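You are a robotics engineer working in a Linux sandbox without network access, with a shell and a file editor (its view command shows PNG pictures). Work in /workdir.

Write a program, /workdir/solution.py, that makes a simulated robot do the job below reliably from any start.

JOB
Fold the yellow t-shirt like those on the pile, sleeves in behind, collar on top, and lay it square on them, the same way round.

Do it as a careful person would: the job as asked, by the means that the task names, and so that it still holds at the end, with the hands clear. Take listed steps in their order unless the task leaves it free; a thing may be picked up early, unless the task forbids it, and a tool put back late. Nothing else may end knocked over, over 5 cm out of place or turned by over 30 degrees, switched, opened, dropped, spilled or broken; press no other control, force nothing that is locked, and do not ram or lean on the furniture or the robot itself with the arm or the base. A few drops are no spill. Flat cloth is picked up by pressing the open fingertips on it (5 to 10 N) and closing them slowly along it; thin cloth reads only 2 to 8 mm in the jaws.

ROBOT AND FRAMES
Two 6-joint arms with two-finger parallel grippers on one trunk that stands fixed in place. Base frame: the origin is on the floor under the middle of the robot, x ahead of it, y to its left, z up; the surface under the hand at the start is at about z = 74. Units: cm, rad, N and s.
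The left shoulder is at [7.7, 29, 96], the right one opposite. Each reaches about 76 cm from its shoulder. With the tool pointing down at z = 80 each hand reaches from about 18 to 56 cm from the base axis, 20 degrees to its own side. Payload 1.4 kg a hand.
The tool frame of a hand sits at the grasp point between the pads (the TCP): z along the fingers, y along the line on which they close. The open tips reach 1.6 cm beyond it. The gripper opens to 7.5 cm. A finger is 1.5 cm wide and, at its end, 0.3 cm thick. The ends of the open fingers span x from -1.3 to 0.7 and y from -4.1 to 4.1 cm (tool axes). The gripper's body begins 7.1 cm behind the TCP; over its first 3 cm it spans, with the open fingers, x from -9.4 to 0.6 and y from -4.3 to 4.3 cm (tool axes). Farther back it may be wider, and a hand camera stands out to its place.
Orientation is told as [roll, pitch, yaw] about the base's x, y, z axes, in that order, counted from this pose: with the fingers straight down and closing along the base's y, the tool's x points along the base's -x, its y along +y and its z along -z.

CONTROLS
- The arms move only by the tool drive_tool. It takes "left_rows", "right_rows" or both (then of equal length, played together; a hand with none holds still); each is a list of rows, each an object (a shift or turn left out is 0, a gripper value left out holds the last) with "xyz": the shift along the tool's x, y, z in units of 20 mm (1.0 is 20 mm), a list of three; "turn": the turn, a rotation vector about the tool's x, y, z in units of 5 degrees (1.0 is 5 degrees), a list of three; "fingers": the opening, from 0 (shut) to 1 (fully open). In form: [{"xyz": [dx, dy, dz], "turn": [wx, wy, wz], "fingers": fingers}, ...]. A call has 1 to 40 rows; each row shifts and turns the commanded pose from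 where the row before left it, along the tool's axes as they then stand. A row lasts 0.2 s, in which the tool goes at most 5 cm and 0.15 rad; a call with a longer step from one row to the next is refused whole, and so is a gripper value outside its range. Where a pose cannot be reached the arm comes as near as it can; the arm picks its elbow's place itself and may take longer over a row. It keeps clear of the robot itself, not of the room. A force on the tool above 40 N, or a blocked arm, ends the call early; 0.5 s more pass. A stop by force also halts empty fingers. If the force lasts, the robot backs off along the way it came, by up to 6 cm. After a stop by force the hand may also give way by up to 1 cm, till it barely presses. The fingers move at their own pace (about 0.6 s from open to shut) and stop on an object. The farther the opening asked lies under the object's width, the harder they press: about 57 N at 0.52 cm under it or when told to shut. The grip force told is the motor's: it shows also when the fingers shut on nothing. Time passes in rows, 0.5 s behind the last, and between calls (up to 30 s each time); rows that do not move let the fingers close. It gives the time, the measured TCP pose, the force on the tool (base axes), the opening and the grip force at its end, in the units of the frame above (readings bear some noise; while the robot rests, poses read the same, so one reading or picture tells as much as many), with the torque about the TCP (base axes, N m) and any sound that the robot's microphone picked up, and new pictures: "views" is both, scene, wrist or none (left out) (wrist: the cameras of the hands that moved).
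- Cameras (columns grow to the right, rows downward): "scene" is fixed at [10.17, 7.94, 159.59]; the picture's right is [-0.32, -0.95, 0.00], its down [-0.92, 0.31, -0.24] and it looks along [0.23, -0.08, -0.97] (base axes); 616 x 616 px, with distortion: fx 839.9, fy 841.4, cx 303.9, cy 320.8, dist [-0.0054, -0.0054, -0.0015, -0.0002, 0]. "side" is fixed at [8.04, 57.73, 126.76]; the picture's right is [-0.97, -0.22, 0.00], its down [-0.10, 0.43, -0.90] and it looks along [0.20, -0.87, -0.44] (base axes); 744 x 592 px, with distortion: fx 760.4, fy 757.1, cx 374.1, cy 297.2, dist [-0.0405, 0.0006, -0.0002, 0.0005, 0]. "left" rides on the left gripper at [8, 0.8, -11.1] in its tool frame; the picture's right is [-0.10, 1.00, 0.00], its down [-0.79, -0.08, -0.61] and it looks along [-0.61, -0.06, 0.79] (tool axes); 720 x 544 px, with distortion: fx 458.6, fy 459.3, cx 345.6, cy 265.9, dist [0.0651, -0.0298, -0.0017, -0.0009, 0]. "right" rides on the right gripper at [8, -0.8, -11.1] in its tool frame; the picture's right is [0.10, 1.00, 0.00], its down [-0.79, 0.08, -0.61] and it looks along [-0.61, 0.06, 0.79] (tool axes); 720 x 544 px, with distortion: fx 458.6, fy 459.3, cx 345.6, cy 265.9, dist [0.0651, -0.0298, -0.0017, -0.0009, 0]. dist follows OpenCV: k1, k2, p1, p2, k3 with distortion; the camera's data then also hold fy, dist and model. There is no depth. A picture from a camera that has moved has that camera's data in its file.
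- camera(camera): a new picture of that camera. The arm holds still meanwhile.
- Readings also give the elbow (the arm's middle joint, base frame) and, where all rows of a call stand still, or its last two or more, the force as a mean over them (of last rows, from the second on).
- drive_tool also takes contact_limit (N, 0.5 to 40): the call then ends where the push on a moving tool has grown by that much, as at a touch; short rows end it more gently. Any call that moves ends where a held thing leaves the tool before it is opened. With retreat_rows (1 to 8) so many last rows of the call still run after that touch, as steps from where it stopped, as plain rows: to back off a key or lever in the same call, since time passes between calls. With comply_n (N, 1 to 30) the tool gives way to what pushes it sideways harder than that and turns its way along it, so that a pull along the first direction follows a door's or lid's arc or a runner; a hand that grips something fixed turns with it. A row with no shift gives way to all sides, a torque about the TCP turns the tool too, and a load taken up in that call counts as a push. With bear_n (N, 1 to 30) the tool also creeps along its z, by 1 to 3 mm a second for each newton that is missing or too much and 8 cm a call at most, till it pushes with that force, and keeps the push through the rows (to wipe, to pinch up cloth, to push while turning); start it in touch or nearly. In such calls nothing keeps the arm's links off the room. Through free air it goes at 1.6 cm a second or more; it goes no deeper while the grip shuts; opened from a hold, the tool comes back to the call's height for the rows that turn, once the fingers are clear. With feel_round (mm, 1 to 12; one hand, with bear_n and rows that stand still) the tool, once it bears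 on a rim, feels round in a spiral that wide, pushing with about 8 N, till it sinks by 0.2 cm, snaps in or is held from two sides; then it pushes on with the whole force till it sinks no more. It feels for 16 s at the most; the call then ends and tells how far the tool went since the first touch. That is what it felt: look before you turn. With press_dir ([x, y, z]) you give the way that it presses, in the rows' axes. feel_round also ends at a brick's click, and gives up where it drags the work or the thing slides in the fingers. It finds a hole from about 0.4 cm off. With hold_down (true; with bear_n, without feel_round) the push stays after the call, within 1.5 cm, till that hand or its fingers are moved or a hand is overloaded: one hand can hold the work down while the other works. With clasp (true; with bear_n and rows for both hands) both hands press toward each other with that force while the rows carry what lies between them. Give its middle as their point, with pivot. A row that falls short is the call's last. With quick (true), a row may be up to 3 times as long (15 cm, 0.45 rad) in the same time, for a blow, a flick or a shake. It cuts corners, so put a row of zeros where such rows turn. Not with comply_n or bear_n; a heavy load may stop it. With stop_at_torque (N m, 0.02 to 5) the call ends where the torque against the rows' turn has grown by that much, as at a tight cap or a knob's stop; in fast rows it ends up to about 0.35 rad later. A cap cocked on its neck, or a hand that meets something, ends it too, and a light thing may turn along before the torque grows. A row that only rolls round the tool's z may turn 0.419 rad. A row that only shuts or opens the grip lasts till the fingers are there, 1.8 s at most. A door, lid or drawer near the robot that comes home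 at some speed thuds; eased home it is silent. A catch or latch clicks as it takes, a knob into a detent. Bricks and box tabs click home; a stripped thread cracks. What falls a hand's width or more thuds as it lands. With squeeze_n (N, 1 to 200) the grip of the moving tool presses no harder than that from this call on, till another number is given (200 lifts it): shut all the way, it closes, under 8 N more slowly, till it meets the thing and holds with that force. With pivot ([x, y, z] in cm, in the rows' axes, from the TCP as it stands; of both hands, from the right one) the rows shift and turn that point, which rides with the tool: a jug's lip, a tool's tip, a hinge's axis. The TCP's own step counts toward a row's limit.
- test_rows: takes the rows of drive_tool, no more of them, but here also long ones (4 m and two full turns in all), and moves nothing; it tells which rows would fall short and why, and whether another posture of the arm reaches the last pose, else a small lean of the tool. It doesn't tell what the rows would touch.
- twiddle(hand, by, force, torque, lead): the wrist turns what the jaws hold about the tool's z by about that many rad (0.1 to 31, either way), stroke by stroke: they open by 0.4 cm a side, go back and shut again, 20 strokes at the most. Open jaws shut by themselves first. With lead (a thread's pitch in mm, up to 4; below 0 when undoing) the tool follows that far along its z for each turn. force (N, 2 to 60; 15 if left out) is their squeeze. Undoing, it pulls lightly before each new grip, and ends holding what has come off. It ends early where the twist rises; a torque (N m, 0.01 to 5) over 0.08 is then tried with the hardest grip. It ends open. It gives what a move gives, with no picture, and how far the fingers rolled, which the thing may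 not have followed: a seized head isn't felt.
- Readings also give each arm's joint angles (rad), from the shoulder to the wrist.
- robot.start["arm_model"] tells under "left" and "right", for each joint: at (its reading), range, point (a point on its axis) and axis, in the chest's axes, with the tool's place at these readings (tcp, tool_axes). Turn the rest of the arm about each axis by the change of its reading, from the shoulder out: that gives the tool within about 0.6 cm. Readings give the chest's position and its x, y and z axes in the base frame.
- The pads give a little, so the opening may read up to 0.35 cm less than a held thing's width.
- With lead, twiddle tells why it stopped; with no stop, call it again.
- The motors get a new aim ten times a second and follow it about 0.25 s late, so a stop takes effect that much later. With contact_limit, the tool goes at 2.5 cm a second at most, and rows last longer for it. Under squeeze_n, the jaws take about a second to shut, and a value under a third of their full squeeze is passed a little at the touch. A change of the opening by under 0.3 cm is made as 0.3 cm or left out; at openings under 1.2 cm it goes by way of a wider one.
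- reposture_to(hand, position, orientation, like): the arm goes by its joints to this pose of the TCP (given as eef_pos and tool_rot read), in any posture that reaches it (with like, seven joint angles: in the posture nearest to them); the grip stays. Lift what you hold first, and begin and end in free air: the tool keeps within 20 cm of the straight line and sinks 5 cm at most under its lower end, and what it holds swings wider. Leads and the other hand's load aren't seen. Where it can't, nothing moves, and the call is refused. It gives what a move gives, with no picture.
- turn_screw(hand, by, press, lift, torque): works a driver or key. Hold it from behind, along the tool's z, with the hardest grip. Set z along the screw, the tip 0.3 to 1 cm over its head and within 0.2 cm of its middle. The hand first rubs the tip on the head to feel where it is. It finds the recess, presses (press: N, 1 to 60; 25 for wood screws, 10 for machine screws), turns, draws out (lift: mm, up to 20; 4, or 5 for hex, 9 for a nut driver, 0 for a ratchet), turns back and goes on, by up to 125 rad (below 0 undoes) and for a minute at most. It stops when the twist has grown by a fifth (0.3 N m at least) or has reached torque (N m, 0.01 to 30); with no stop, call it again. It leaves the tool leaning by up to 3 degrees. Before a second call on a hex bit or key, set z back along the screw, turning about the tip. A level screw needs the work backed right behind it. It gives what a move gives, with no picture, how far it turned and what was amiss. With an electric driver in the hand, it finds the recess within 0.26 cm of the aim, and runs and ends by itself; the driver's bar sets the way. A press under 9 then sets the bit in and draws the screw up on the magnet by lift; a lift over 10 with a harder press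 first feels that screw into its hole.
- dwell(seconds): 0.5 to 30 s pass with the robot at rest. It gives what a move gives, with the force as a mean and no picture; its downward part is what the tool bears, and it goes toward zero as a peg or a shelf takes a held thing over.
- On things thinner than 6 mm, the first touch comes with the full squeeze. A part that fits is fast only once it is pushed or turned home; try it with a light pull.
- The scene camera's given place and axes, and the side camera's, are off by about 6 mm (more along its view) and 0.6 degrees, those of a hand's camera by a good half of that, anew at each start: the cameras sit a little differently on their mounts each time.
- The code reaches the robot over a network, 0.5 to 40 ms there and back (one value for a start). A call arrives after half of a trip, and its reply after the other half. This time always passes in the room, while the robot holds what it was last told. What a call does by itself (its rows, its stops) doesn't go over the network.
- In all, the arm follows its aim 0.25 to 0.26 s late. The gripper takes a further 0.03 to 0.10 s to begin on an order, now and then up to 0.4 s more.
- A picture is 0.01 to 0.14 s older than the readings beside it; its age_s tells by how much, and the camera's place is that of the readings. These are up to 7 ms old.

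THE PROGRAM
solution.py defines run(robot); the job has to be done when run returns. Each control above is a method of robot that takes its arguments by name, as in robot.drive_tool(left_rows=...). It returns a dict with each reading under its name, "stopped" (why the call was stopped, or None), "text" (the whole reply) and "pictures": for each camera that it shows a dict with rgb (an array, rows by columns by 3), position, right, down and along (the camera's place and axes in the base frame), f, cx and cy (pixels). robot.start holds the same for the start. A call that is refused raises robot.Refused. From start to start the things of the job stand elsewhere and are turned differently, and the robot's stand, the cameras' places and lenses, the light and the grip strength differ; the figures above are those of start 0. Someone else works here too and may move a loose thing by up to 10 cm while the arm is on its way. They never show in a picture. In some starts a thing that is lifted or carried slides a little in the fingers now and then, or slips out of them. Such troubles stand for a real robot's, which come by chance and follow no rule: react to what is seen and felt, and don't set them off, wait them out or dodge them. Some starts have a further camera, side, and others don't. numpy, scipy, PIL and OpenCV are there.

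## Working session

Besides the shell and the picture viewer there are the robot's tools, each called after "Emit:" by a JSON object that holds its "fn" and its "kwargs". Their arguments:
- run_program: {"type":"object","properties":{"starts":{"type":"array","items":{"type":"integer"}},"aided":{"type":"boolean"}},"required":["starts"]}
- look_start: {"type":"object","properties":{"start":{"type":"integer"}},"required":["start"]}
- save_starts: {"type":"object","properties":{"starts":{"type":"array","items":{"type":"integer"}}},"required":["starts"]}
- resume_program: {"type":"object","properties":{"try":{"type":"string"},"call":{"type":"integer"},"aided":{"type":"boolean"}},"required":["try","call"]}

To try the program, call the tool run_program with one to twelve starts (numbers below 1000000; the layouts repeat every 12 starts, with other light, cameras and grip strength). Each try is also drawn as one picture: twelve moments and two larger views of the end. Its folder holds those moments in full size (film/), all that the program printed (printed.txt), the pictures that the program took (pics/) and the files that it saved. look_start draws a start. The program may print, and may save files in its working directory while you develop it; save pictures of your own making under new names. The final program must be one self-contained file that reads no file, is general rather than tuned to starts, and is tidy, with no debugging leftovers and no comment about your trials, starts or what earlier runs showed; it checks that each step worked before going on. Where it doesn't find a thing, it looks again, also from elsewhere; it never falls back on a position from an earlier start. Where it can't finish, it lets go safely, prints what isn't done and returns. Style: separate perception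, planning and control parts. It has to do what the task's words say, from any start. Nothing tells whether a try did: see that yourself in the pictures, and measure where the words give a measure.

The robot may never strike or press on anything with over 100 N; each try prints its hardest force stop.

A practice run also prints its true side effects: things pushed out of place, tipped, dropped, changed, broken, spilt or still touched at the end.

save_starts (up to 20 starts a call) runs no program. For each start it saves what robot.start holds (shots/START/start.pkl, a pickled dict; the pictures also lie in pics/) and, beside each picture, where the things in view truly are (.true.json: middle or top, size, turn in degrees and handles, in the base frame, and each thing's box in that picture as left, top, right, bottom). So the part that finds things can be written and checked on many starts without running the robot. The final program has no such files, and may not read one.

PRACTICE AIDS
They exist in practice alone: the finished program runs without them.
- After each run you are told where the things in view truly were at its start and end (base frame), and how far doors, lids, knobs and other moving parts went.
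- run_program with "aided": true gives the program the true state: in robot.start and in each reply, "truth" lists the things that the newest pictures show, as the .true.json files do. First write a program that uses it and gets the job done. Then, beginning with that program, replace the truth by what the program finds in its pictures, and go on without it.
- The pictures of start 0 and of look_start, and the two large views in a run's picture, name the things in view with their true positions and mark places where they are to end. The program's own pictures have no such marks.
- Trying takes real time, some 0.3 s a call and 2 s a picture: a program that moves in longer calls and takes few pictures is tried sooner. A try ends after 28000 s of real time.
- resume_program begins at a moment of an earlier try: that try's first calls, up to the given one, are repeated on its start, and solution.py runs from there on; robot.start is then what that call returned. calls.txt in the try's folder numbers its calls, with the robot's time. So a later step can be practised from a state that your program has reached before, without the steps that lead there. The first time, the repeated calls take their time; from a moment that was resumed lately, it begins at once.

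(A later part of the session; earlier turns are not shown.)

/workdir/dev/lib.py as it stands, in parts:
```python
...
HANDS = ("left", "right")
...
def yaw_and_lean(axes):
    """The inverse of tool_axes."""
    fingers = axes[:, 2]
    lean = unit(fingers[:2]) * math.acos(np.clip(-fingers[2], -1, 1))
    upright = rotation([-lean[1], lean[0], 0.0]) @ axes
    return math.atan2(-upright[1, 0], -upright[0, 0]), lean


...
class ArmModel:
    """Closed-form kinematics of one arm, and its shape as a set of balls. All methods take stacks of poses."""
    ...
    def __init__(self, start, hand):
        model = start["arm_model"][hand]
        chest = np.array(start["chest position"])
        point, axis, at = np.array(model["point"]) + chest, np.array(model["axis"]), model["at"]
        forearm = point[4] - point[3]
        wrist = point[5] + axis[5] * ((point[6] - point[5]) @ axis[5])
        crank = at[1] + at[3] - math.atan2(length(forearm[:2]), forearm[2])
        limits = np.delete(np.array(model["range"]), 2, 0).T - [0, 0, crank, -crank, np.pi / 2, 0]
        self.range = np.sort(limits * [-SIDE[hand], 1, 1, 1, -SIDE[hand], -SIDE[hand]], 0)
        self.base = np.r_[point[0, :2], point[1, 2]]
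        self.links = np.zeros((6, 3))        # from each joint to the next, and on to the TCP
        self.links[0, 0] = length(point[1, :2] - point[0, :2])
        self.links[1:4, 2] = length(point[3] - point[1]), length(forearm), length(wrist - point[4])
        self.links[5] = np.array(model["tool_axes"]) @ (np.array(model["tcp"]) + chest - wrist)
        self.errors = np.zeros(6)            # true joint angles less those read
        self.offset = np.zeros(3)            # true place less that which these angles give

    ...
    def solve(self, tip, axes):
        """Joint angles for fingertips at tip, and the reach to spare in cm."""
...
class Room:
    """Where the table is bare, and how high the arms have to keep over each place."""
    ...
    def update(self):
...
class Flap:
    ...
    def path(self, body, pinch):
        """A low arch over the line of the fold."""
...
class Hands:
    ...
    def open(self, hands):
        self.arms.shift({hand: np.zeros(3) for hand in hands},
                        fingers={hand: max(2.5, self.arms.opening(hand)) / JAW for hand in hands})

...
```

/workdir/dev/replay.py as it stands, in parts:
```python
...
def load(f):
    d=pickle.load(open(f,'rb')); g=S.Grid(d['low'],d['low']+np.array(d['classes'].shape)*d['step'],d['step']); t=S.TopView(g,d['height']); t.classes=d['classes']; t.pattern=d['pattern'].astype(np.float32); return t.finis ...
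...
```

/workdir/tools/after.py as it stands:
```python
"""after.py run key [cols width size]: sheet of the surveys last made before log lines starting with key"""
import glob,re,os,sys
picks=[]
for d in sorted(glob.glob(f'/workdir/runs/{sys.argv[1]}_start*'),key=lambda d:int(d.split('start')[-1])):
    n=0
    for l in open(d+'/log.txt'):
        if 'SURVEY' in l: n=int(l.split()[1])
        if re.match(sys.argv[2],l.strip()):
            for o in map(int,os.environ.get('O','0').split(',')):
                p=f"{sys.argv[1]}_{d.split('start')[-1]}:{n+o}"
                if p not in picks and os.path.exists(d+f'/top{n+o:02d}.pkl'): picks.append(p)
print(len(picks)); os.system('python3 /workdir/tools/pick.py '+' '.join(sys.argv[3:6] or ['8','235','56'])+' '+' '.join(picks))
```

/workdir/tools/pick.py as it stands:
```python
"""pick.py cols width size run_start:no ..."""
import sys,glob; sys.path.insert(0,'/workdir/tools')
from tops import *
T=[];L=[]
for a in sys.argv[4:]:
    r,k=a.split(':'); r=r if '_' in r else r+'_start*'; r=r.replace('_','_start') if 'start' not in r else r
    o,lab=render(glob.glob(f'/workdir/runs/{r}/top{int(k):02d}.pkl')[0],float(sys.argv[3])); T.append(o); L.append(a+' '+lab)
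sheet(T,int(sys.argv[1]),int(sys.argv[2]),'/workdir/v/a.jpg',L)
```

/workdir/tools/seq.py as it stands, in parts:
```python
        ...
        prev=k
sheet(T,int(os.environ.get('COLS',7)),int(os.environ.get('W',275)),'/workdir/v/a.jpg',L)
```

```bash
cd /workdir && cat exp/q2.py exp/v.py exp/q1.py; sed -n '/^class Flap/,/^# Paths/p' src_v4/e_tasks.py; sed -n 178,200p runs/087_start47/log.txt | cut -c1-200; sed -n 595,608p runs/087_start42/log.txt | cut -c1-200
```

```text
def op(job,top,body,pinch,way,sweep=3.5,speed=2.0):
    """way(u0,v0) -> list of (u,v,z,pitch)"""
    grasp=job.grasps.either_hand(pinch); (hand,pinch),=grasp.pinches.items()
    job.hands.take(top,grasp); A=job.arms
    yaw,lean=yaw_and_lean(A.told[hand][1]); u0,v0=body.to_local(pinch.place); side=np.sign(v0); out=side*left_of(body.axis)
    along=(lean@body.axis)*body.axis
    pts=way(u0,abs(v0)); log('  from',round(u0,1),round(v0,1),np.array(pts).round(1).tolist())
    goals=[Goal(above(body.to_table((u,side*v)),z),tool_axes(yaw,along+p*out)) for u,v,z,p in pts]
    try: job.hands.move({hand:goals},speed)
    except NoWay:
        log('  free axes'); job.hands.move({hand:[Goal(g.tip,yaw=yaw,lean=along+p[3]*out) for g,p in zip(goals,pts)]},speed)
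    job.hands.release(away_from=A.told[hand][0][:2]+5*out,sweep=sweep)
def sleeve(line=8.3,du=1.0,bias=0.0,hi=0.3,pitch=0.6):
    def f(job,top,body,side):
        c=body.to_local(top.outline); c=c[(c[:,0]>-2)&(side*c[:,1]>15)]; n=unit([bias,side]); tip=c[np.abs(c@n-(c@n).max())<0.4].mean(0)
        o=unit([bias*0.4,side]); out=body.to_table(o)-body.origin
        def way(u,v):
            a=2*(v-line)-1; peak=2.6+hi*a
            return [(u+du*k,v-a*k,z,pitch*p) for k,z,p in ((0.17,0.55*peak,0.2),(0.5,peak,0.6),(0.87,0.65*peak+0.3,1),(1,2.0,1))]
        op(job,top,body,Pinch(body.to_table(tip)-2.2*out,out,3.5,strictness=6),way)
    return f
def hem(kind='side',end=5.5,du=0.5,over=0.0,peak=5.0,pitch=0.9,back=2.5,bite=1.8,sweep=3.0):
    def f(job,top,body,side):
        c=body.to_local(top.outline); c=c[c[:,0]<-8]; corner=c[(c@unit([-0.6,side])).argmax()]
        if side*corner[1]<11: return log('  hem done',corner)
        if kind=='side': pinch=Spot(corner+(back,0),np.array([0,side]),edge_at,bite,6.0).pinch(top,body.to_table)
        else: pinch=Spot(corner,unit([-0.7,side]),corner_near,2.2,6.0).pinch(top,body.to_table)
        def way(u,v):
            a=v-end; pts=[(u,v-0.1*a,0.6*peak,0.2*pitch),(u+du/2,v-0.6*a,peak,0.7*pitch)]
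            if over: pts+=[(u+du,end-over,peak,pitch),(u+du,end-0.8*over,0.7*peak,pitch)]
            else: pts+=[(u+du,end,0.75*peak,pitch)]
            return pts+[(u+du,end,2.2,pitch)]
        op(job,top,body,pinch,way,sweep)
    return f
def check_flat(job):
    top=job.eyes.survey(); body=job.expected.fitted(top,sleeves=False).fitted(top,sleeves=False); job.expected=body
    for ops in V[variant(FIRST)%len(V)]:
        for side,o in zip((1,-1),ops):
            if o: o(job,top,body,side)
        top=job.eyes.survey()
    log('  STRIP',show(Packet.around(top,body.turn)))
    if CFG.get('go'): return job.fold_in_half(top)
Job.check_flat=check_flat
FIRST=82
V=[[(sleeve(du=1),sleeve(du=1)),(hem('side'),hem('corner'))],
   [(sleeve(du=2.2,bias=-0.5),sleeve(du=2.2,bias=-0.5)),(hem('side',over=4),hem('side',over=4,pitch=0.5))],
   [(sleeve(du=0,bias=-0.9),sleeve(du=0,bias=-0.9)),(hem('corner',over=3),hem('side',back=5,du=0))],
   [(hem('side',over=4,du=2,end=6),hem('corner',over=3,du=2,end=6)),(sleeve(du=2.5),sleeve(du=2.5))]]
_due=Flap.due.__func__; _n=[0]
def due(cls,top,body):
    flaps=_due(cls,top,body)
    for f in flaps:
        f.end=2.0
        if f.spot.point[0]<-10:
            k=(start_no()+_n[0])%4; _n[0]+=1
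            if k in(1,2): f.spot=replace(f.spot,point=np.array([-16.3,f.spot.point[1]]),bite=1.8); f.line=8.8
            if k in(2,3): f.end=1.5
            log('  VARIANT',k,'side',np.sign(f.spot.point[1]))
    return flaps
Flap.due=classmethod(due)
_path=Flap.path
def path(s,body,pinch):
    p=_path(s,body,pinch); p[-1,2]=TABLE_Z+s.end; return p
Flap.path=path
class Flap:
    """A part of the shirt's side that one hand folds in, drifting so far toward the collar to spare the cloth a pull."""
    spot: Spot
    line: float      # the fold passes the pinch so far from the shirt's middle
    drift: float

    @classmethod
    def due(cls, top, body):
        """The flaps that are to be folded next: first those at the hem, then the sleeves."""
        cloth, hems, sleeves = body.to_local(top.points), [], []
        for side in (1, -1):
            beyond = cloth[side * cloth[:, 1] > FLAP_LINE + 3.2]
            hem, sleeve = beyond[beyond[:, 0] < -12], beyond[beyond[:, 0] > -2]
            if len(hem) * top.grid.step ** 2 > 5:
                hems.append(cls(SIDE_AT_HEM.on(side), FLAP_LINE + 0.7, 1.7))
            if len(sleeve) * top.grid.step ** 2 > 10:
                sleeves.append(cls(replace(SLEEVE.on(side), point=sleeve[(side * sleeve[:, 1]).argmax()]), FLAP_LINE - 0.1, 1.0))
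        return hems or sleeves

    def path(self, body, pinch):
        """A low arch over the line of the fold."""
        start = body.to_local(pinch.place)
        across = max(2 * (abs(start[1]) - self.line) - 1.0, 3.0)
        peak = 2.6 + 0.3 * across
        way = start + np.outer((0.17, 0.5, 0.87, 1), (self.drift, -np.sign(start[1]) * across))
        return above(body.to_table(way), (0.55 * peak, peak, 0.65 * peak + 0.3, 2.0))


# Paths of two hands along a lane: so far ahead, so high, and a third figure for the hands' attitude.
  LAY apex (27.0,27.0,355) 2.8
  pinch {'left': (array([61.3, 14.7]), 10.0, array([ 17., -45.])), 'right': (array([24.4,  8.7]), 0.0, array([-13.,  12.]))} 1.1
t=283.2 (9s) l:[63.6 15.3 79.9] e[0.3 0.2 0.4] 1.0d F[-7. 0. 0.] w4.2 r:[23.  7.2 80. ] e[-0.  0.  0.5] 0.8d F[-2. -2. -0.] w4.2  
t=283.9 (1s) l:[63.7 15.2 79.9] e[0.4 0.2 0.4] 0.9d F[-6. 0. 1.] w4.2 r:[23.  7.2 80. ] e[-0.1 0.  0.5] 0.8d F[-2. -3. 1.] w4.2  
  close left [-0.6  1.1] 0.4
  close right [0. 0.] 0.73
t=285.4 (4s) l:[62.9 16.1 77.2] e[ 0.4 -0.  0.4] 1.0d F[1. 0. 1.] w4.2  
t=289.5 (15s) l:[62.2 14.7 74.4] e[ 1.7 -0.7 -0. ] 4.3d F[3. 1. 6.] w0.16  
t=290.8 (6s) r:[23.2 6.8 77.3] e[-0.2 -0.1 0.7] 0.7d F[0. 0. 1.] w4.2  
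t=295.0 (18s) r:[24.2 8.6 74.5] e[-0.6 0.2 0. ] 2.4d F[-2. -3. 9.] w0.22  
  HELD [0.16, 0.22] 37.3
t=302.4 (41s) l:[ 66.3 42.2 115.8] e[-0.1 -0. -0.7] 0.4d F[-4. -2. -2.] w0.16 r:[ 62.8  5.3 115.1] e[-0.2 0.1 -0.7] 2.0d F[ 0. 0. -0.] w0.22  
t=303.1 (3s) l:[ 66.4 42.8 115.9] e[-0. -0. -0.6] 0.7d F[-4. -1. -3.] w0.16 r:[ 63.3  4.8 114.9] e[ 0.4 0.2 -0.8] 0.8d F[5. 4. 2.] w0.22  
t=303.8 (3s) l:[ 66.6 43.4 116. ] e[ 0.  0. -0.5] 0.8d F[-4. -2. -3.] w0.16 r:[ 63.3  4.1 115.1] e[ 0.5 0. -0.6] 0.7d F[5. 4. 2.] w0.22  
t=304.6 (4s) l:[ 66.6 44. 116. ] e[ 0. -0. -0.5] 0.8d F[ 0. -1. 1.] w0.16 r:[ 63.2  3.6 115.2] e[ 0.4 0.1 -0.5] 0.6d F[5. 4. 1.] w0.22  
t=305.3 (3s) l:[ 66.6 44.5 115.9] e[-0. -0.1 -0.6] 0.9d F[-5. -2. -3.] w0.16 r:[ 63.2  2.9 115.1] e[ 0.4 0.1 -0.6] 0.6d F[4. 3. 2.] w0.22  
t=306.0 (3s) l:[ 66.7 45.1 115.9] e[ 0. -0.1 -0.7] 1.0d F[-5. -2. -3.] w0.16 r:[ 63.1  2.4 115.2] e[ 0.4 0.2 -0.4] 0.5d F[4. 4. 2.] w0.22  
t=306.7 (3s) l:[ 66.8 45.4 116. ] e[ 0.1 -0.4 -0.6] 1.2d F[-5. -2. -3.] w0.16 r:[ 63.1  1.8 115.1] e[ 0.4 0.2 -0.5] 0.7d F[5. 4. 2.] w0.22  
t=307.4 (3s) l:[ 66.9 45.8 115.9] e[ 0.1 -0.6 -0.6] 1.5d F[-5. -4. -3.] w0.16 r:[ 63.  1.3 115.1] e[ 0.4 0.2 -0.5] 0.8d F[4. 4. 2.] w0.22  
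t=308.2 (3s) l:[ 67.  46. 115.9] e[ 0.1 -1. -0.6] 2.1d F[-6. -6. -2.] w0.16 r:[ 62.9  0.8 115.1] e[ 0.3 0.4 -0.4] 0.9d F[4. 3. 1.] w0.22  
  GAP 37.3 46.8
  RELANE (25.5,25.5,0)
t=310.6 (15s) l:[ 66.2 46.7 113.5] e[0. 0. 0.] 0.0d F[ 2. -1. 2.] w0.16 r:[ 66.3  3.2 115.1] e[0. 0. 0.] 0.0d F[2. 2. 0.] w0.22 stopped in row 6 (left hand): the force on the tool passed its limit at 
  pinch {'right': (array([54.7,  1.3]), 0.0, array([18., 24.]))} 0.29
t=832.7 (7s) r:[56.2 -0.8 79.8] e[-0.1 -0.7 0.3] 2.0d F[-4. -2. -0.] w4.21  
t=833.4 (1s) r:[56.2 -0.3 79.8] e[-0.1 -0.2 0.3] 0.7d F[-5. -3. 1.] w4.21  
  close right [ 0.  -0.4] 0.45
t=834.8 (2s) r:[55.7 -0.4 77.3] e[-0.3 -0.2 0.4] 0.8d F[-1. 0. 1.] w4.21  
t=839.1 (16s) r:[55.5 1.6 74.3] e[ 1.2 0.6 -0.1] 2.6d F[ 3. -0. 7.] w0.2  
  HELD [0.2] 0.0
  LAY tip (36.0,33.0,290)
t=843.7 (23s) r:[ 51.4 -7.9 119. ] e[ 0.2 0.3 -0.6] 1.1d F[-0. -1. -0.] w0.2  
t=849.1 (22s) r:[36.1 33.3 75.8] e[0.1 0.3 0.3] 1.3d F[-3. -5. 2.] w0.17  
t=850.0 (4s) r:[36. 33.3 75.7] e[0. 0.3 0.2] 1.0d F[-3. -6. 2.] w2.49  
  violation 0.39
t=851.5 (7s) r:[35. 36. 75.8] e[0. 0. 0.] 0.0d F[2. 6. 0.] w2.46 stopped in row 6 (right hand): the force on the tool passed its limit at 40 N (t 
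  TROUBLE a move ended early: stopped in row 6 (right hand): the force on the tool passed its limit at 40 N (the readings are from after the stop); the commanded pose is now the measured one
```

```bash
cd /workdir && cat > /tmp/fs.py <<'EOF'
import sys,json,pickle; sys.path[:0]=['/workdir/dev']
from lib import *
for s,ts in ((47,(308.2,310.6,530.3,532.8)),(42,(849.1,850,851.5))):
    st=pickle.load(open(f'/workdir/dev/models/{s}.pkl','rb')); M={h:ArmModel(st,h) for h in HANDS}
    for l in open(f'/workdir/runs/087_start{s}/cmd.jsonl'):
        e=json.loads(l)
        if e['t'] in ts:
            for h in HANDS:
                tip,ax=map(np.array,e['sent'][h]); j,sp=M[h].solve(tip,ax)
                print(s,e['t'],h,tip.round(1),np.degrees(j).round(),round(float(sp),2),np.degrees(yaw_and_lean(ax)[1]).round())
EOF
python3 /tmp/fs.py; grep -n "" runs/087_start47/calls.txt | sed -n '200,212p' | cut -c1-250; ls shots/47/pics shots/11/pics
```

```text
47 308.2 left [ 66.7  47.2 117.2] [17. 30. 40. 32.  7. 13.] 3.08 [77. 13.]
47 308.2 right [ 62.3   0.6 116.2] [ 29.  28.  52.  24. -10. -67.] 5.13 [59. 50.]
47 310.6 left [ 66.1  46.9 114.1] [13. 27. 50. 26. -4. 14.] 4.93 [73. 23.]
47 310.6 right [ 65.9   3.4 115.7] [ 31.  41.  33.  28.  -7. -66.] 2.11 [61. 49.]
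47 530.3 left [ 65.8  46.9 116.7] [17. 35. 27. 56. 19. 83.] 1.45 [64. -4.]
47 530.3 right [ 62.4   0.7 116.6] [ 32.  28.  55.  14.   3. -45.] 5.76 [73. 42.]
47 532.8 left [ 65.1  47.7 114.5] [17. 31. 37. 51. 16. 80.] 2.64 [62. -1.]
47 532.8 right [ 65.1   4.  116. ] [ 34.  39.  40.  17.   5. -44.] 3.04 [74. 41.]
42 849.1 left [ 27.6  44.4 100.3] [25. -9. 91. 84. -3. 42.] 15.37 [12.  9.]
42 849.1 right [34.7 34.1 77.2] [ 63.  75.  32.  16. -13.  -7.] 1.99 [12. 57.]
42 850.0 left [ 27.6  44.4 100.3] [25. -9. 91. 84. -3. 42.] 15.37 [12.  9.]
42 850.0 right [34.7 34.1 77.2] [ 63.  75.  32.  16. -13.  -7.] 1.99 [12. 57.]
42 851.5 left [ 27.6  44.4 100.3] [25. -9. 91. 84. -3. 42.] 15.37 [12.  9.]
42 851.5 right [33.6 37.  77.6] [ 69.  78.  30.  10.  -0. -22.] 1.76 [22. 58.]
200:200 303.8 s drive_tool
201:201 304.6 s drive_tool
202:202 305.3 s drive_tool
203:203 306.0 s drive_tool
204:204 306.7 s drive_tool
205:205 307.4 s drive_tool
206:206 308.2 s drive_tool
207:207 309.0 s test_rows
208:208 310.6 s drive_tool
209:209 312.3 s drive_tool
210:210 312.4 s test_rows
211:211 314.3 s drive_tool
212:212 314.5 s test_rows
shots/11/pics:
000_left.json
000_left.png
000_left.true.json
000_right.json
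000_right.png
000_right.true.json
000_scene.json
000_scene.png
000_scene.true.json
000_side.json
000_side.png
000_side.true.json

shots/47/pics:
000_left.json
000_left.png
000_left.true.json
000_right.json
000_right.png
000_right.true.json
000_scene.json
000_scene.png
000_scene.true.json
000_side.json
000_side.png
000_side.true.json
```

```bash
cd /workdir && ls runs/087_start47/pics | grep png | head -40 | tr '\n' ' '; python3 - <<'EOF'
import glob,cv2,numpy as np,json
fs=sorted(glob.glob('/workdir/runs/087_start47/pics/*_left.png'))[:8]+['/workdir/shots/47/pics/000_scene.png','/workdir/shots/47/pics/000_side.png']
T=[]
for f in fs:
    im=cv2.resize(cv2.imread(f),(390,295)); j=json.load(open(f[:-4]+'.json'))
    cv2.putText(im,f[-14:-4]+str(np.round(j.get('position',[0])))+str(np.round(j.get('along',[0]),1)),(3,14),0,0.4,(255,255,255),1); T.append(im)
cv2.imwrite('/workdir/v/a.jpg',np.vstack([np.hstack(T[:5]),np.hstack(T[5:10])]))
import sys,pickle; sys.path[:0]=['/workdir/dev']
from lib import *
s=pickle.load(open(sorted(glob.glob('/workdir/runs/087_start47/state0*.pkl'))[3],'rb')); r=Room(); r.seen=s['seen']; r.update()
for x in range(100,10,-5): print(x,''.join('.' if h<75 else 'o' if h<90 else '#' for h in r.heights[x+10,::-3]))
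EOF
```

```text
000_left.png 000_right.png 000_scene.png 000_side.png 003_scene.png 004_scene.png 008_left.png 013_left.png 017_left.png 022_left.png 026_left.png 033_right.png 038_right.png 042_right.png 047_right.png 051_right.png 057_right.png 061_right.png 068_left.png 073_left.png 080_right.png 084_right.png 089_right.png 093_scene.png 098_left.png 113_scene.png 117_left.png 132_scene.png 136_left.png 137_right.png 160_scene.png 164_left.png 169_left.png 170_right.png 192_scene.png 196_left.png 197_right.png 217_scene.png 221_left.png 222_right.png 100 ############################################################
95 ############################################################
90 ############################################################
85 ######################ooooooooooooo.########################
80 #####################.oooooooooooo....######################
75 ###################.....oooooooo.......#####################
70 #################........oooooooooo......###################
65 ################..............ooooooo......#################
60 ##############...............oooooooo.......################
55 ############.................oooooooo........###############
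50 ###########......................ooo.........###############
45 #########.....................................##############
40 #######o.......................................#############
35 ######oo.......................................#############
30 ####............................................############
25 #####...........................................############
20 ######...........................................###########
15 ######.......oooo.................................##########
```

View /workdir/v/a.jpg

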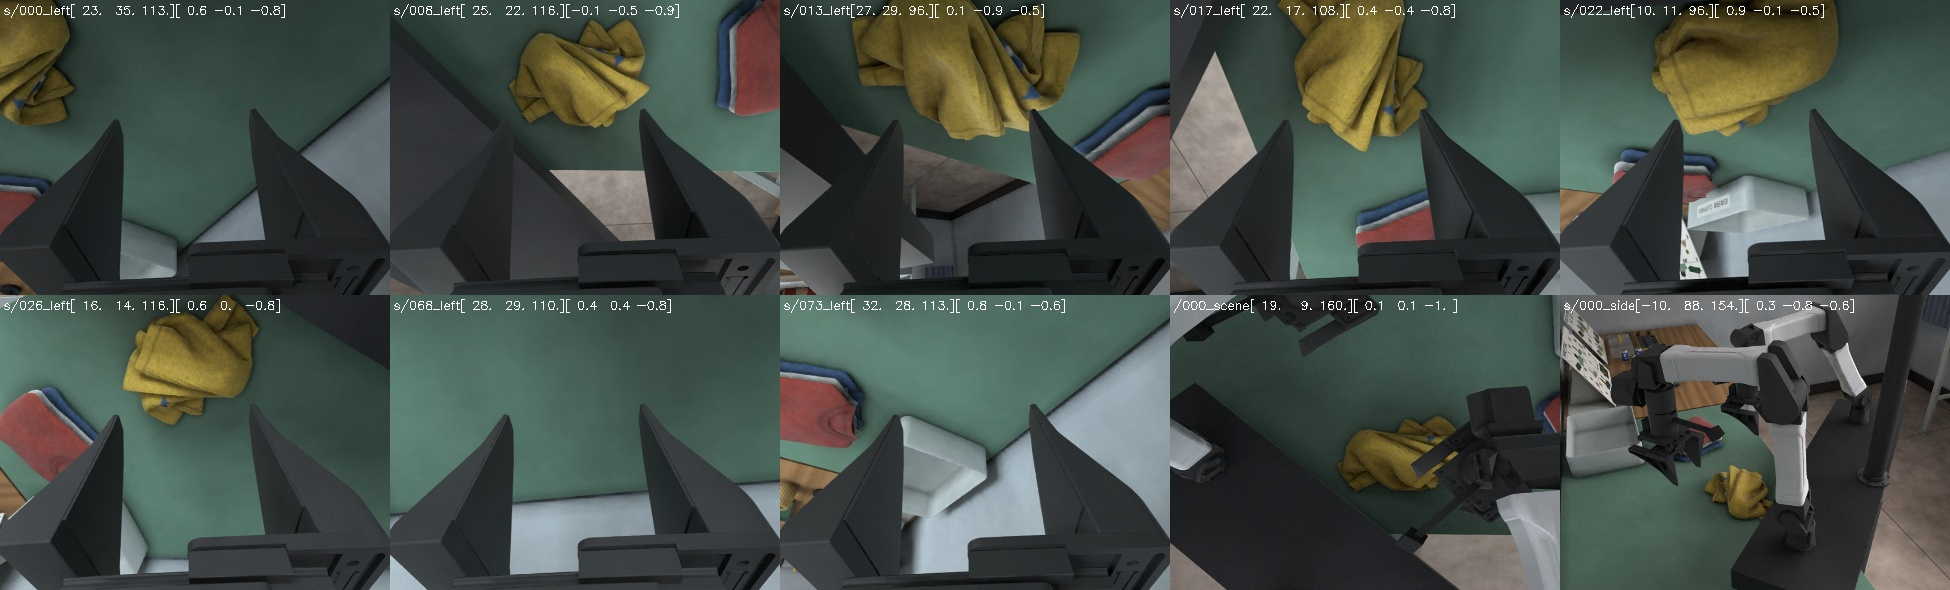

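```bash
cd /workdir && python3 tools/after.py 081 "FLAP|STRIP" 8 245 52
```

```text
31
```

View /workdir/v/a.jpg

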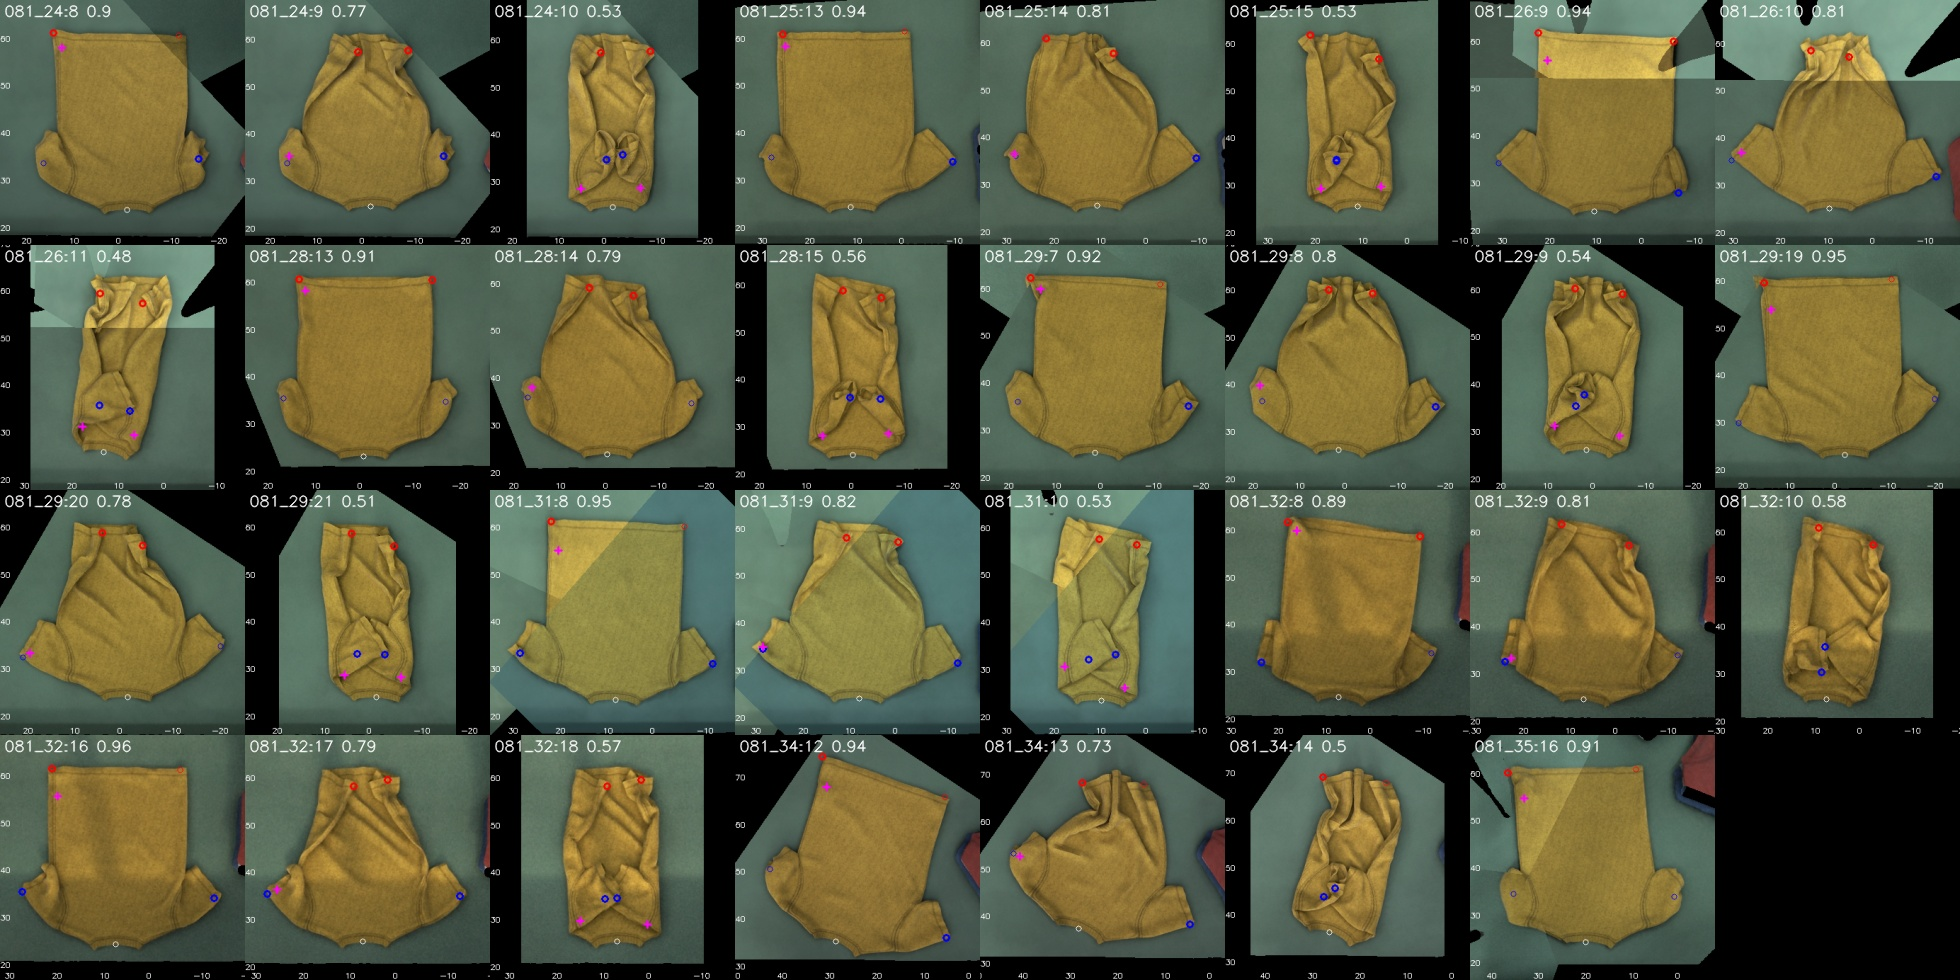

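```bash
cd /workdir && python3 tools/pick.py 6 325 48 082_29:1 082_29:2 082_29:3 083_29:1 083_29:2 083_29:3 084_29:1 084_29:2 084_29:3 085_29:1 085_29:2 085_29:3; for r in 082 083 084 085; do grep -E "from|hem done" runs/${r}_start29/log.txt | cut -c1-200; echo; done
```

```text
  from 6.8 19.1 [[7.0, 15.6, 4.8, 0.1], [7.3, 8.8, 8.8, 0.4], [7.7, 1.2, 6.0, 0.6], [7.8, -1.5, 2.0, 0.6]]
  from 5.3 -17.1 [[5.4, 14.3, 4.2, 0.1], [5.8, 8.8, 7.6, 0.4], [6.1, 2.7, 5.2, 0.6], [6.3, 0.5, 2.0, 0.6]]
  from -16.1 11.9 [[-16.1, 11.3, 3.0, 0.2], [-15.9, 8.1, 5.0, 0.6], [-15.6, 5.5, 3.8, 0.9], [-15.6, 5.5, 2.2, 0.9]]
  from -15.8 -13.0 [[-15.8, 12.3, 3.0, 0.2], [-15.6, 8.5, 5.0, 0.6], [-15.3, 5.5, 3.8, 0.9], [-15.3, 5.5, 2.2, 0.9]]

  from 6.7 18.9 [[7.1, 15.4, 4.7, 0.1], [7.8, 8.8, 8.6, 0.4], [8.6, 1.4, 5.9, 0.6], [8.9, -1.3, 2.0, 0.6]]
  from 3.6 -16.4 [[4.0, 13.8, 3.9, 0.1], [4.7, 8.8, 7.1, 0.4], [5.5, 3.2, 4.9, 0.6], [5.8, 1.2, 2.0, 0.6]]
  hem done [-18.6  11. ]
  from -14.5 -11.5 [[-14.5, 10.9, 3.0, 0.1], [-14.2, 7.9, 5.0, 0.4], [-14.0, 1.5, 5.0, 0.5], [-14.0, 2.3, 3.5, 0.5], [-14.0, 5.5, 2.2, 0.5]]

  from 5.2 17.4 [[5.2, 14.5, 4.3, 0.1], [5.2, 8.8, 7.7, 0.4], [5.2, 2.5, 5.3, 0.6], [5.2, 0.2, 2.0, 0.6]]
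  from 2.1 -15.3 [[2.1, 13.1, 3.6, 0.1], [2.1, 8.8, 6.5, 0.4], [2.1, 4.0, 4.5, 0.6], [2.1, 2.3, 2.0, 0.6]]
  from -17.5 10.6 [[-17.5, 10.1, 3.0, 0.2], [-17.2, 7.6, 5.0, 0.6], [-17.0, 2.5, 5.0, 0.9], [-17.0, 3.1, 3.5, 0.9], [-17.0, 5.5, 2.2, 0.9]]
  from -14.0 -12.2 [[-14.0, 11.5, 3.0, 0.2], [-14.0, 8.2, 5.0, 0.6], [-14.0, 5.5, 3.8, 0.9], [-14.0, 5.5, 2.2, 0.9]]

  from -15.8 12.3 [[-15.8, 11.6, 3.0, 0.2], [-14.8, 8.5, 5.0, 0.6], [-13.8, 2.0, 5.0, 0.9], [-13.8, 2.8, 3.5, 0.9], [-13.8, 6.0, 2.2, 0.9]]
  hem done [-19.2   7. ]
  from -16.2 -12.0 [[-16.2, 11.4, 3.0, 0.2], [-15.2, 8.4, 5.0, 0.6], [-14.2, 3.0, 5.0, 0.9], [-14.2, 3.6, 3.5, 0.9], [-14.2, 6.0, 2.2, 0.9]]
  from 5.0 18.2 [[5.4, 15.0, 4.5, 0.1], [6.2, 8.8, 8.2, 0.4], [7.2, 1.8, 5.7, 0.6], [7.5, -0.6, 2.0, 0.6]]
  from 5.3 -16.2 [[5.8, 13.7, 3.9, 0.1], [6.6, 8.8, 7.1, 0.4], [7.5, 3.3, 4.9, 0.6], [7.8, 1.4, 2.0, 0.6]]
Traceback (most recent call last):
  File "/workdir/tools/pick.py", line 7, in <module>
    o,lab=render(glob.glob(f'/workdir/runs/{r}/top{int(k):02d}.pkl')[0],float(sys.argv[3])); T.append(o); L.append(a+' '+lab)
                 ~~~~~~~~~~~~~~~~~~~~~~~~~~~~~~~~~~~~~~~~~~~~~~~~~~~^^^
IndexError: list index out of range
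```

View /workdir/v/a.jpg

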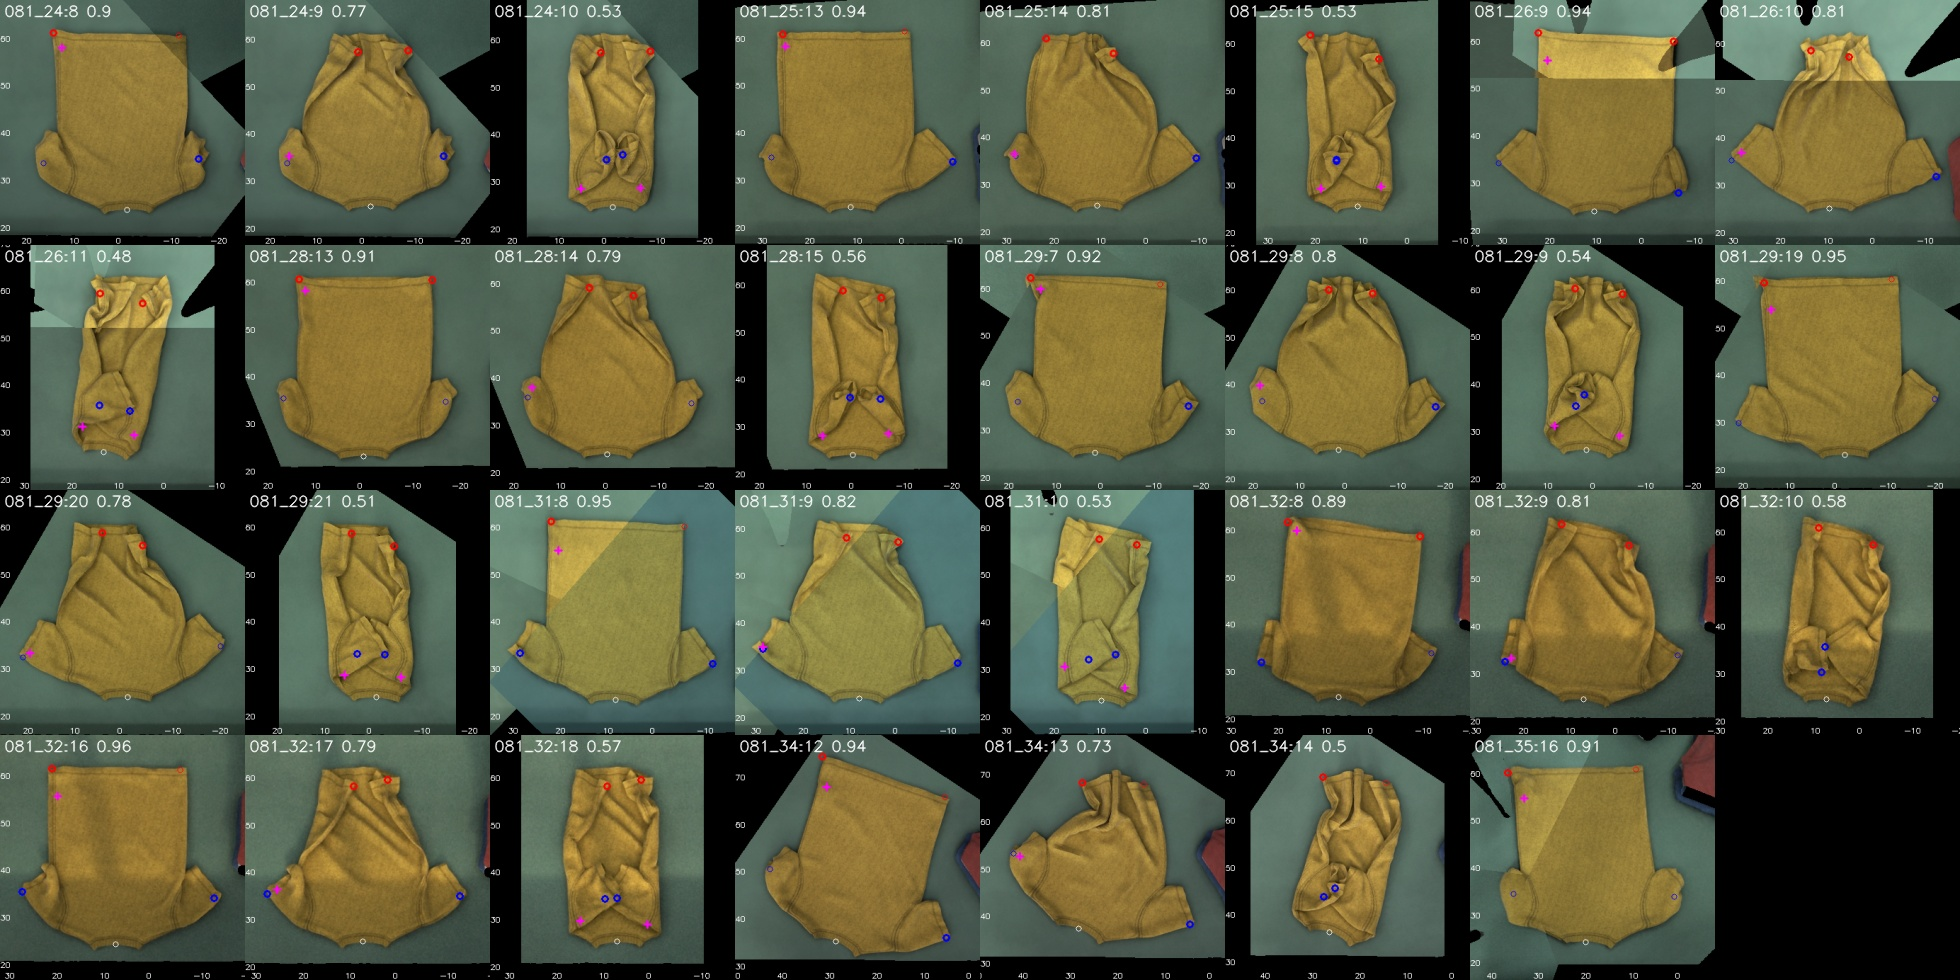

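```bash
cd /workdir && ls runs/08[2-5]_start29/top*; python3 tools/pick.py 6 325 48 082_29:1 082_29:2 082_29:3 083_29:2 083_29:3 084_29:2 084_29:3 085_29:2 086_29:2 086_29:3 086_29:4
```

```text
runs/082_start29/top01.pkl
runs/082_start29/top02.pkl
runs/083_start29/top01.pkl
runs/083_start29/top02.pkl
runs/083_start29/top03.pkl
runs/084_start29/top01.pkl
runs/084_start29/top02.pkl
runs/084_start29/top03.pkl
runs/085_start29/top01.pkl
runs/085_start29/top02.pkl
runs/085_start29/top03.pkl
runs/085_start29/top04.pklTraceback (most recent call last):
  File "/workdir/tools/pick.py", line 7, in <module>
    o,lab=render(glob.glob(f'/workdir/runs/{r}/top{int(k):02d}.pkl')[0],float(sys.argv[3])); T.append(o); L.append(a+' '+lab)
                 ~~~~~~~~~~~~~~~~~~~~~~~~~~~~~~~~~~~~~~~~~~~~~~~~~~~^^^
IndexError: list index out of range
```

View /workdir/v/a.jpg

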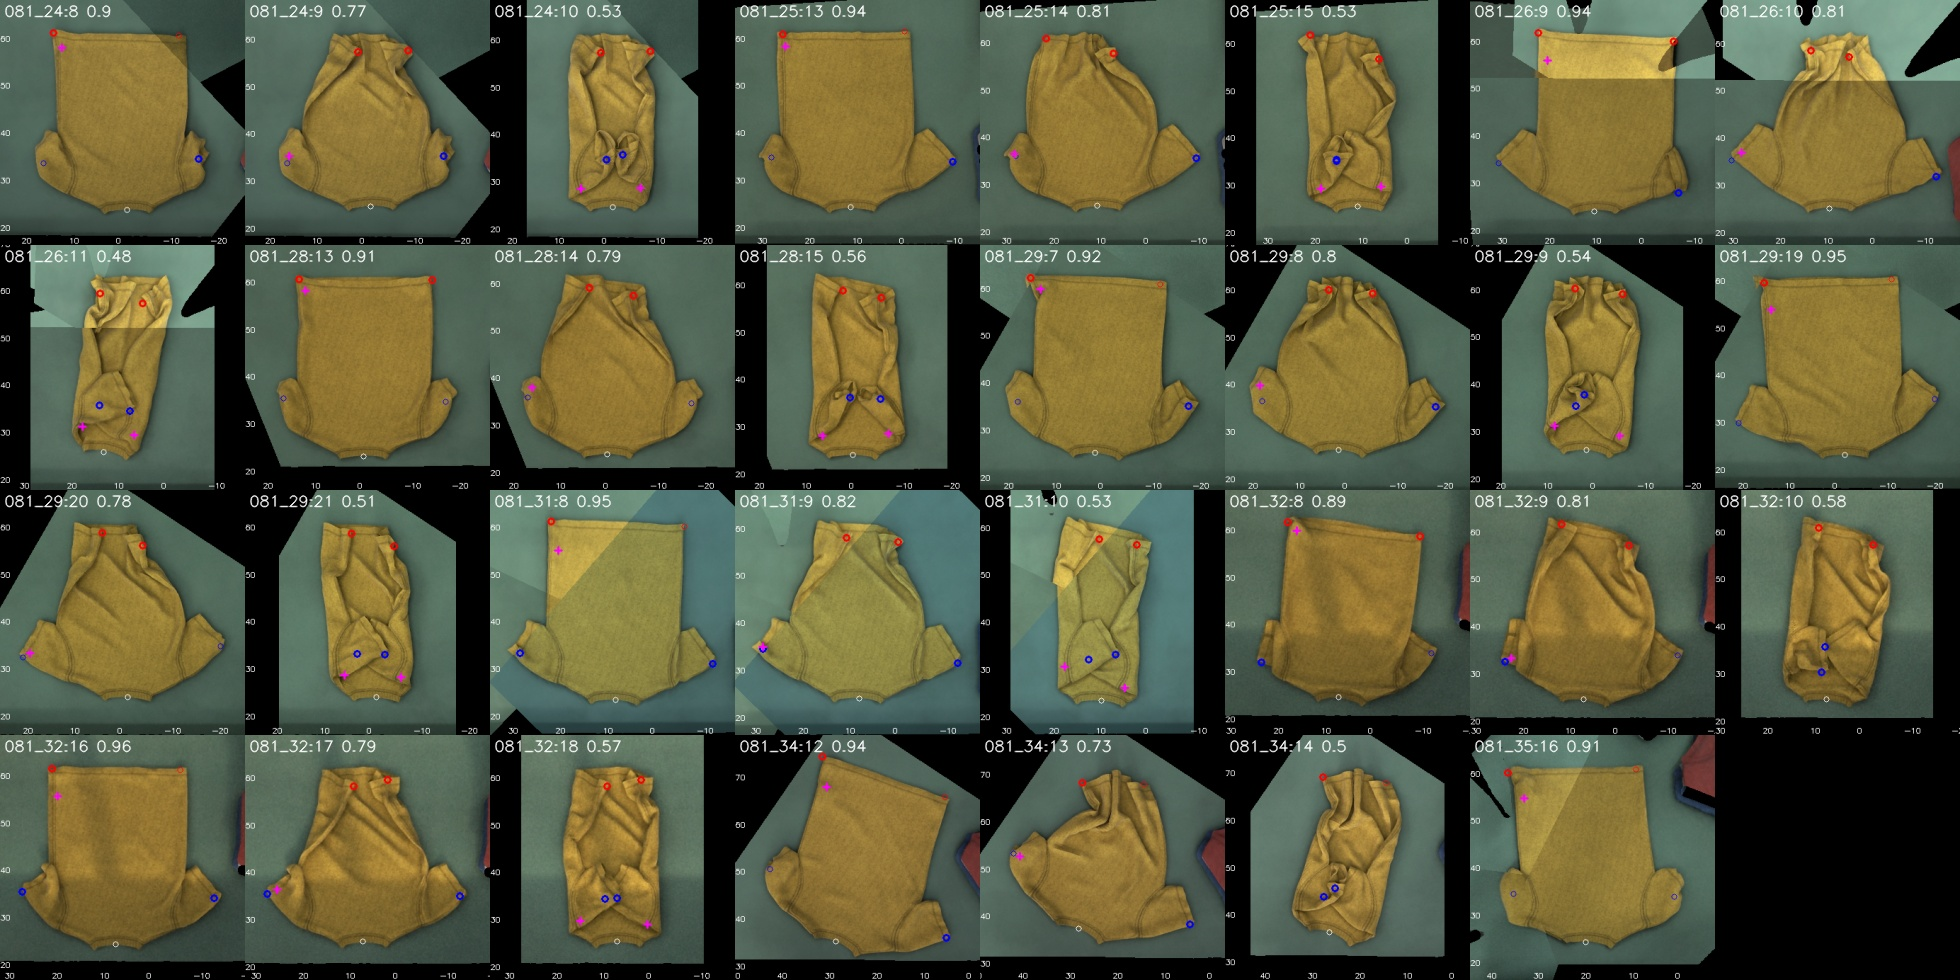

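```bash
cd /workdir && python3 tools/pick.py 5 325 48 082_29:1 082_29:2 083_29:2 083_29:3 084_29:2 084_29:3 085_29:3 085_29:4 086_29:3 086_29:4 && echo ok
```

```text
ok
```

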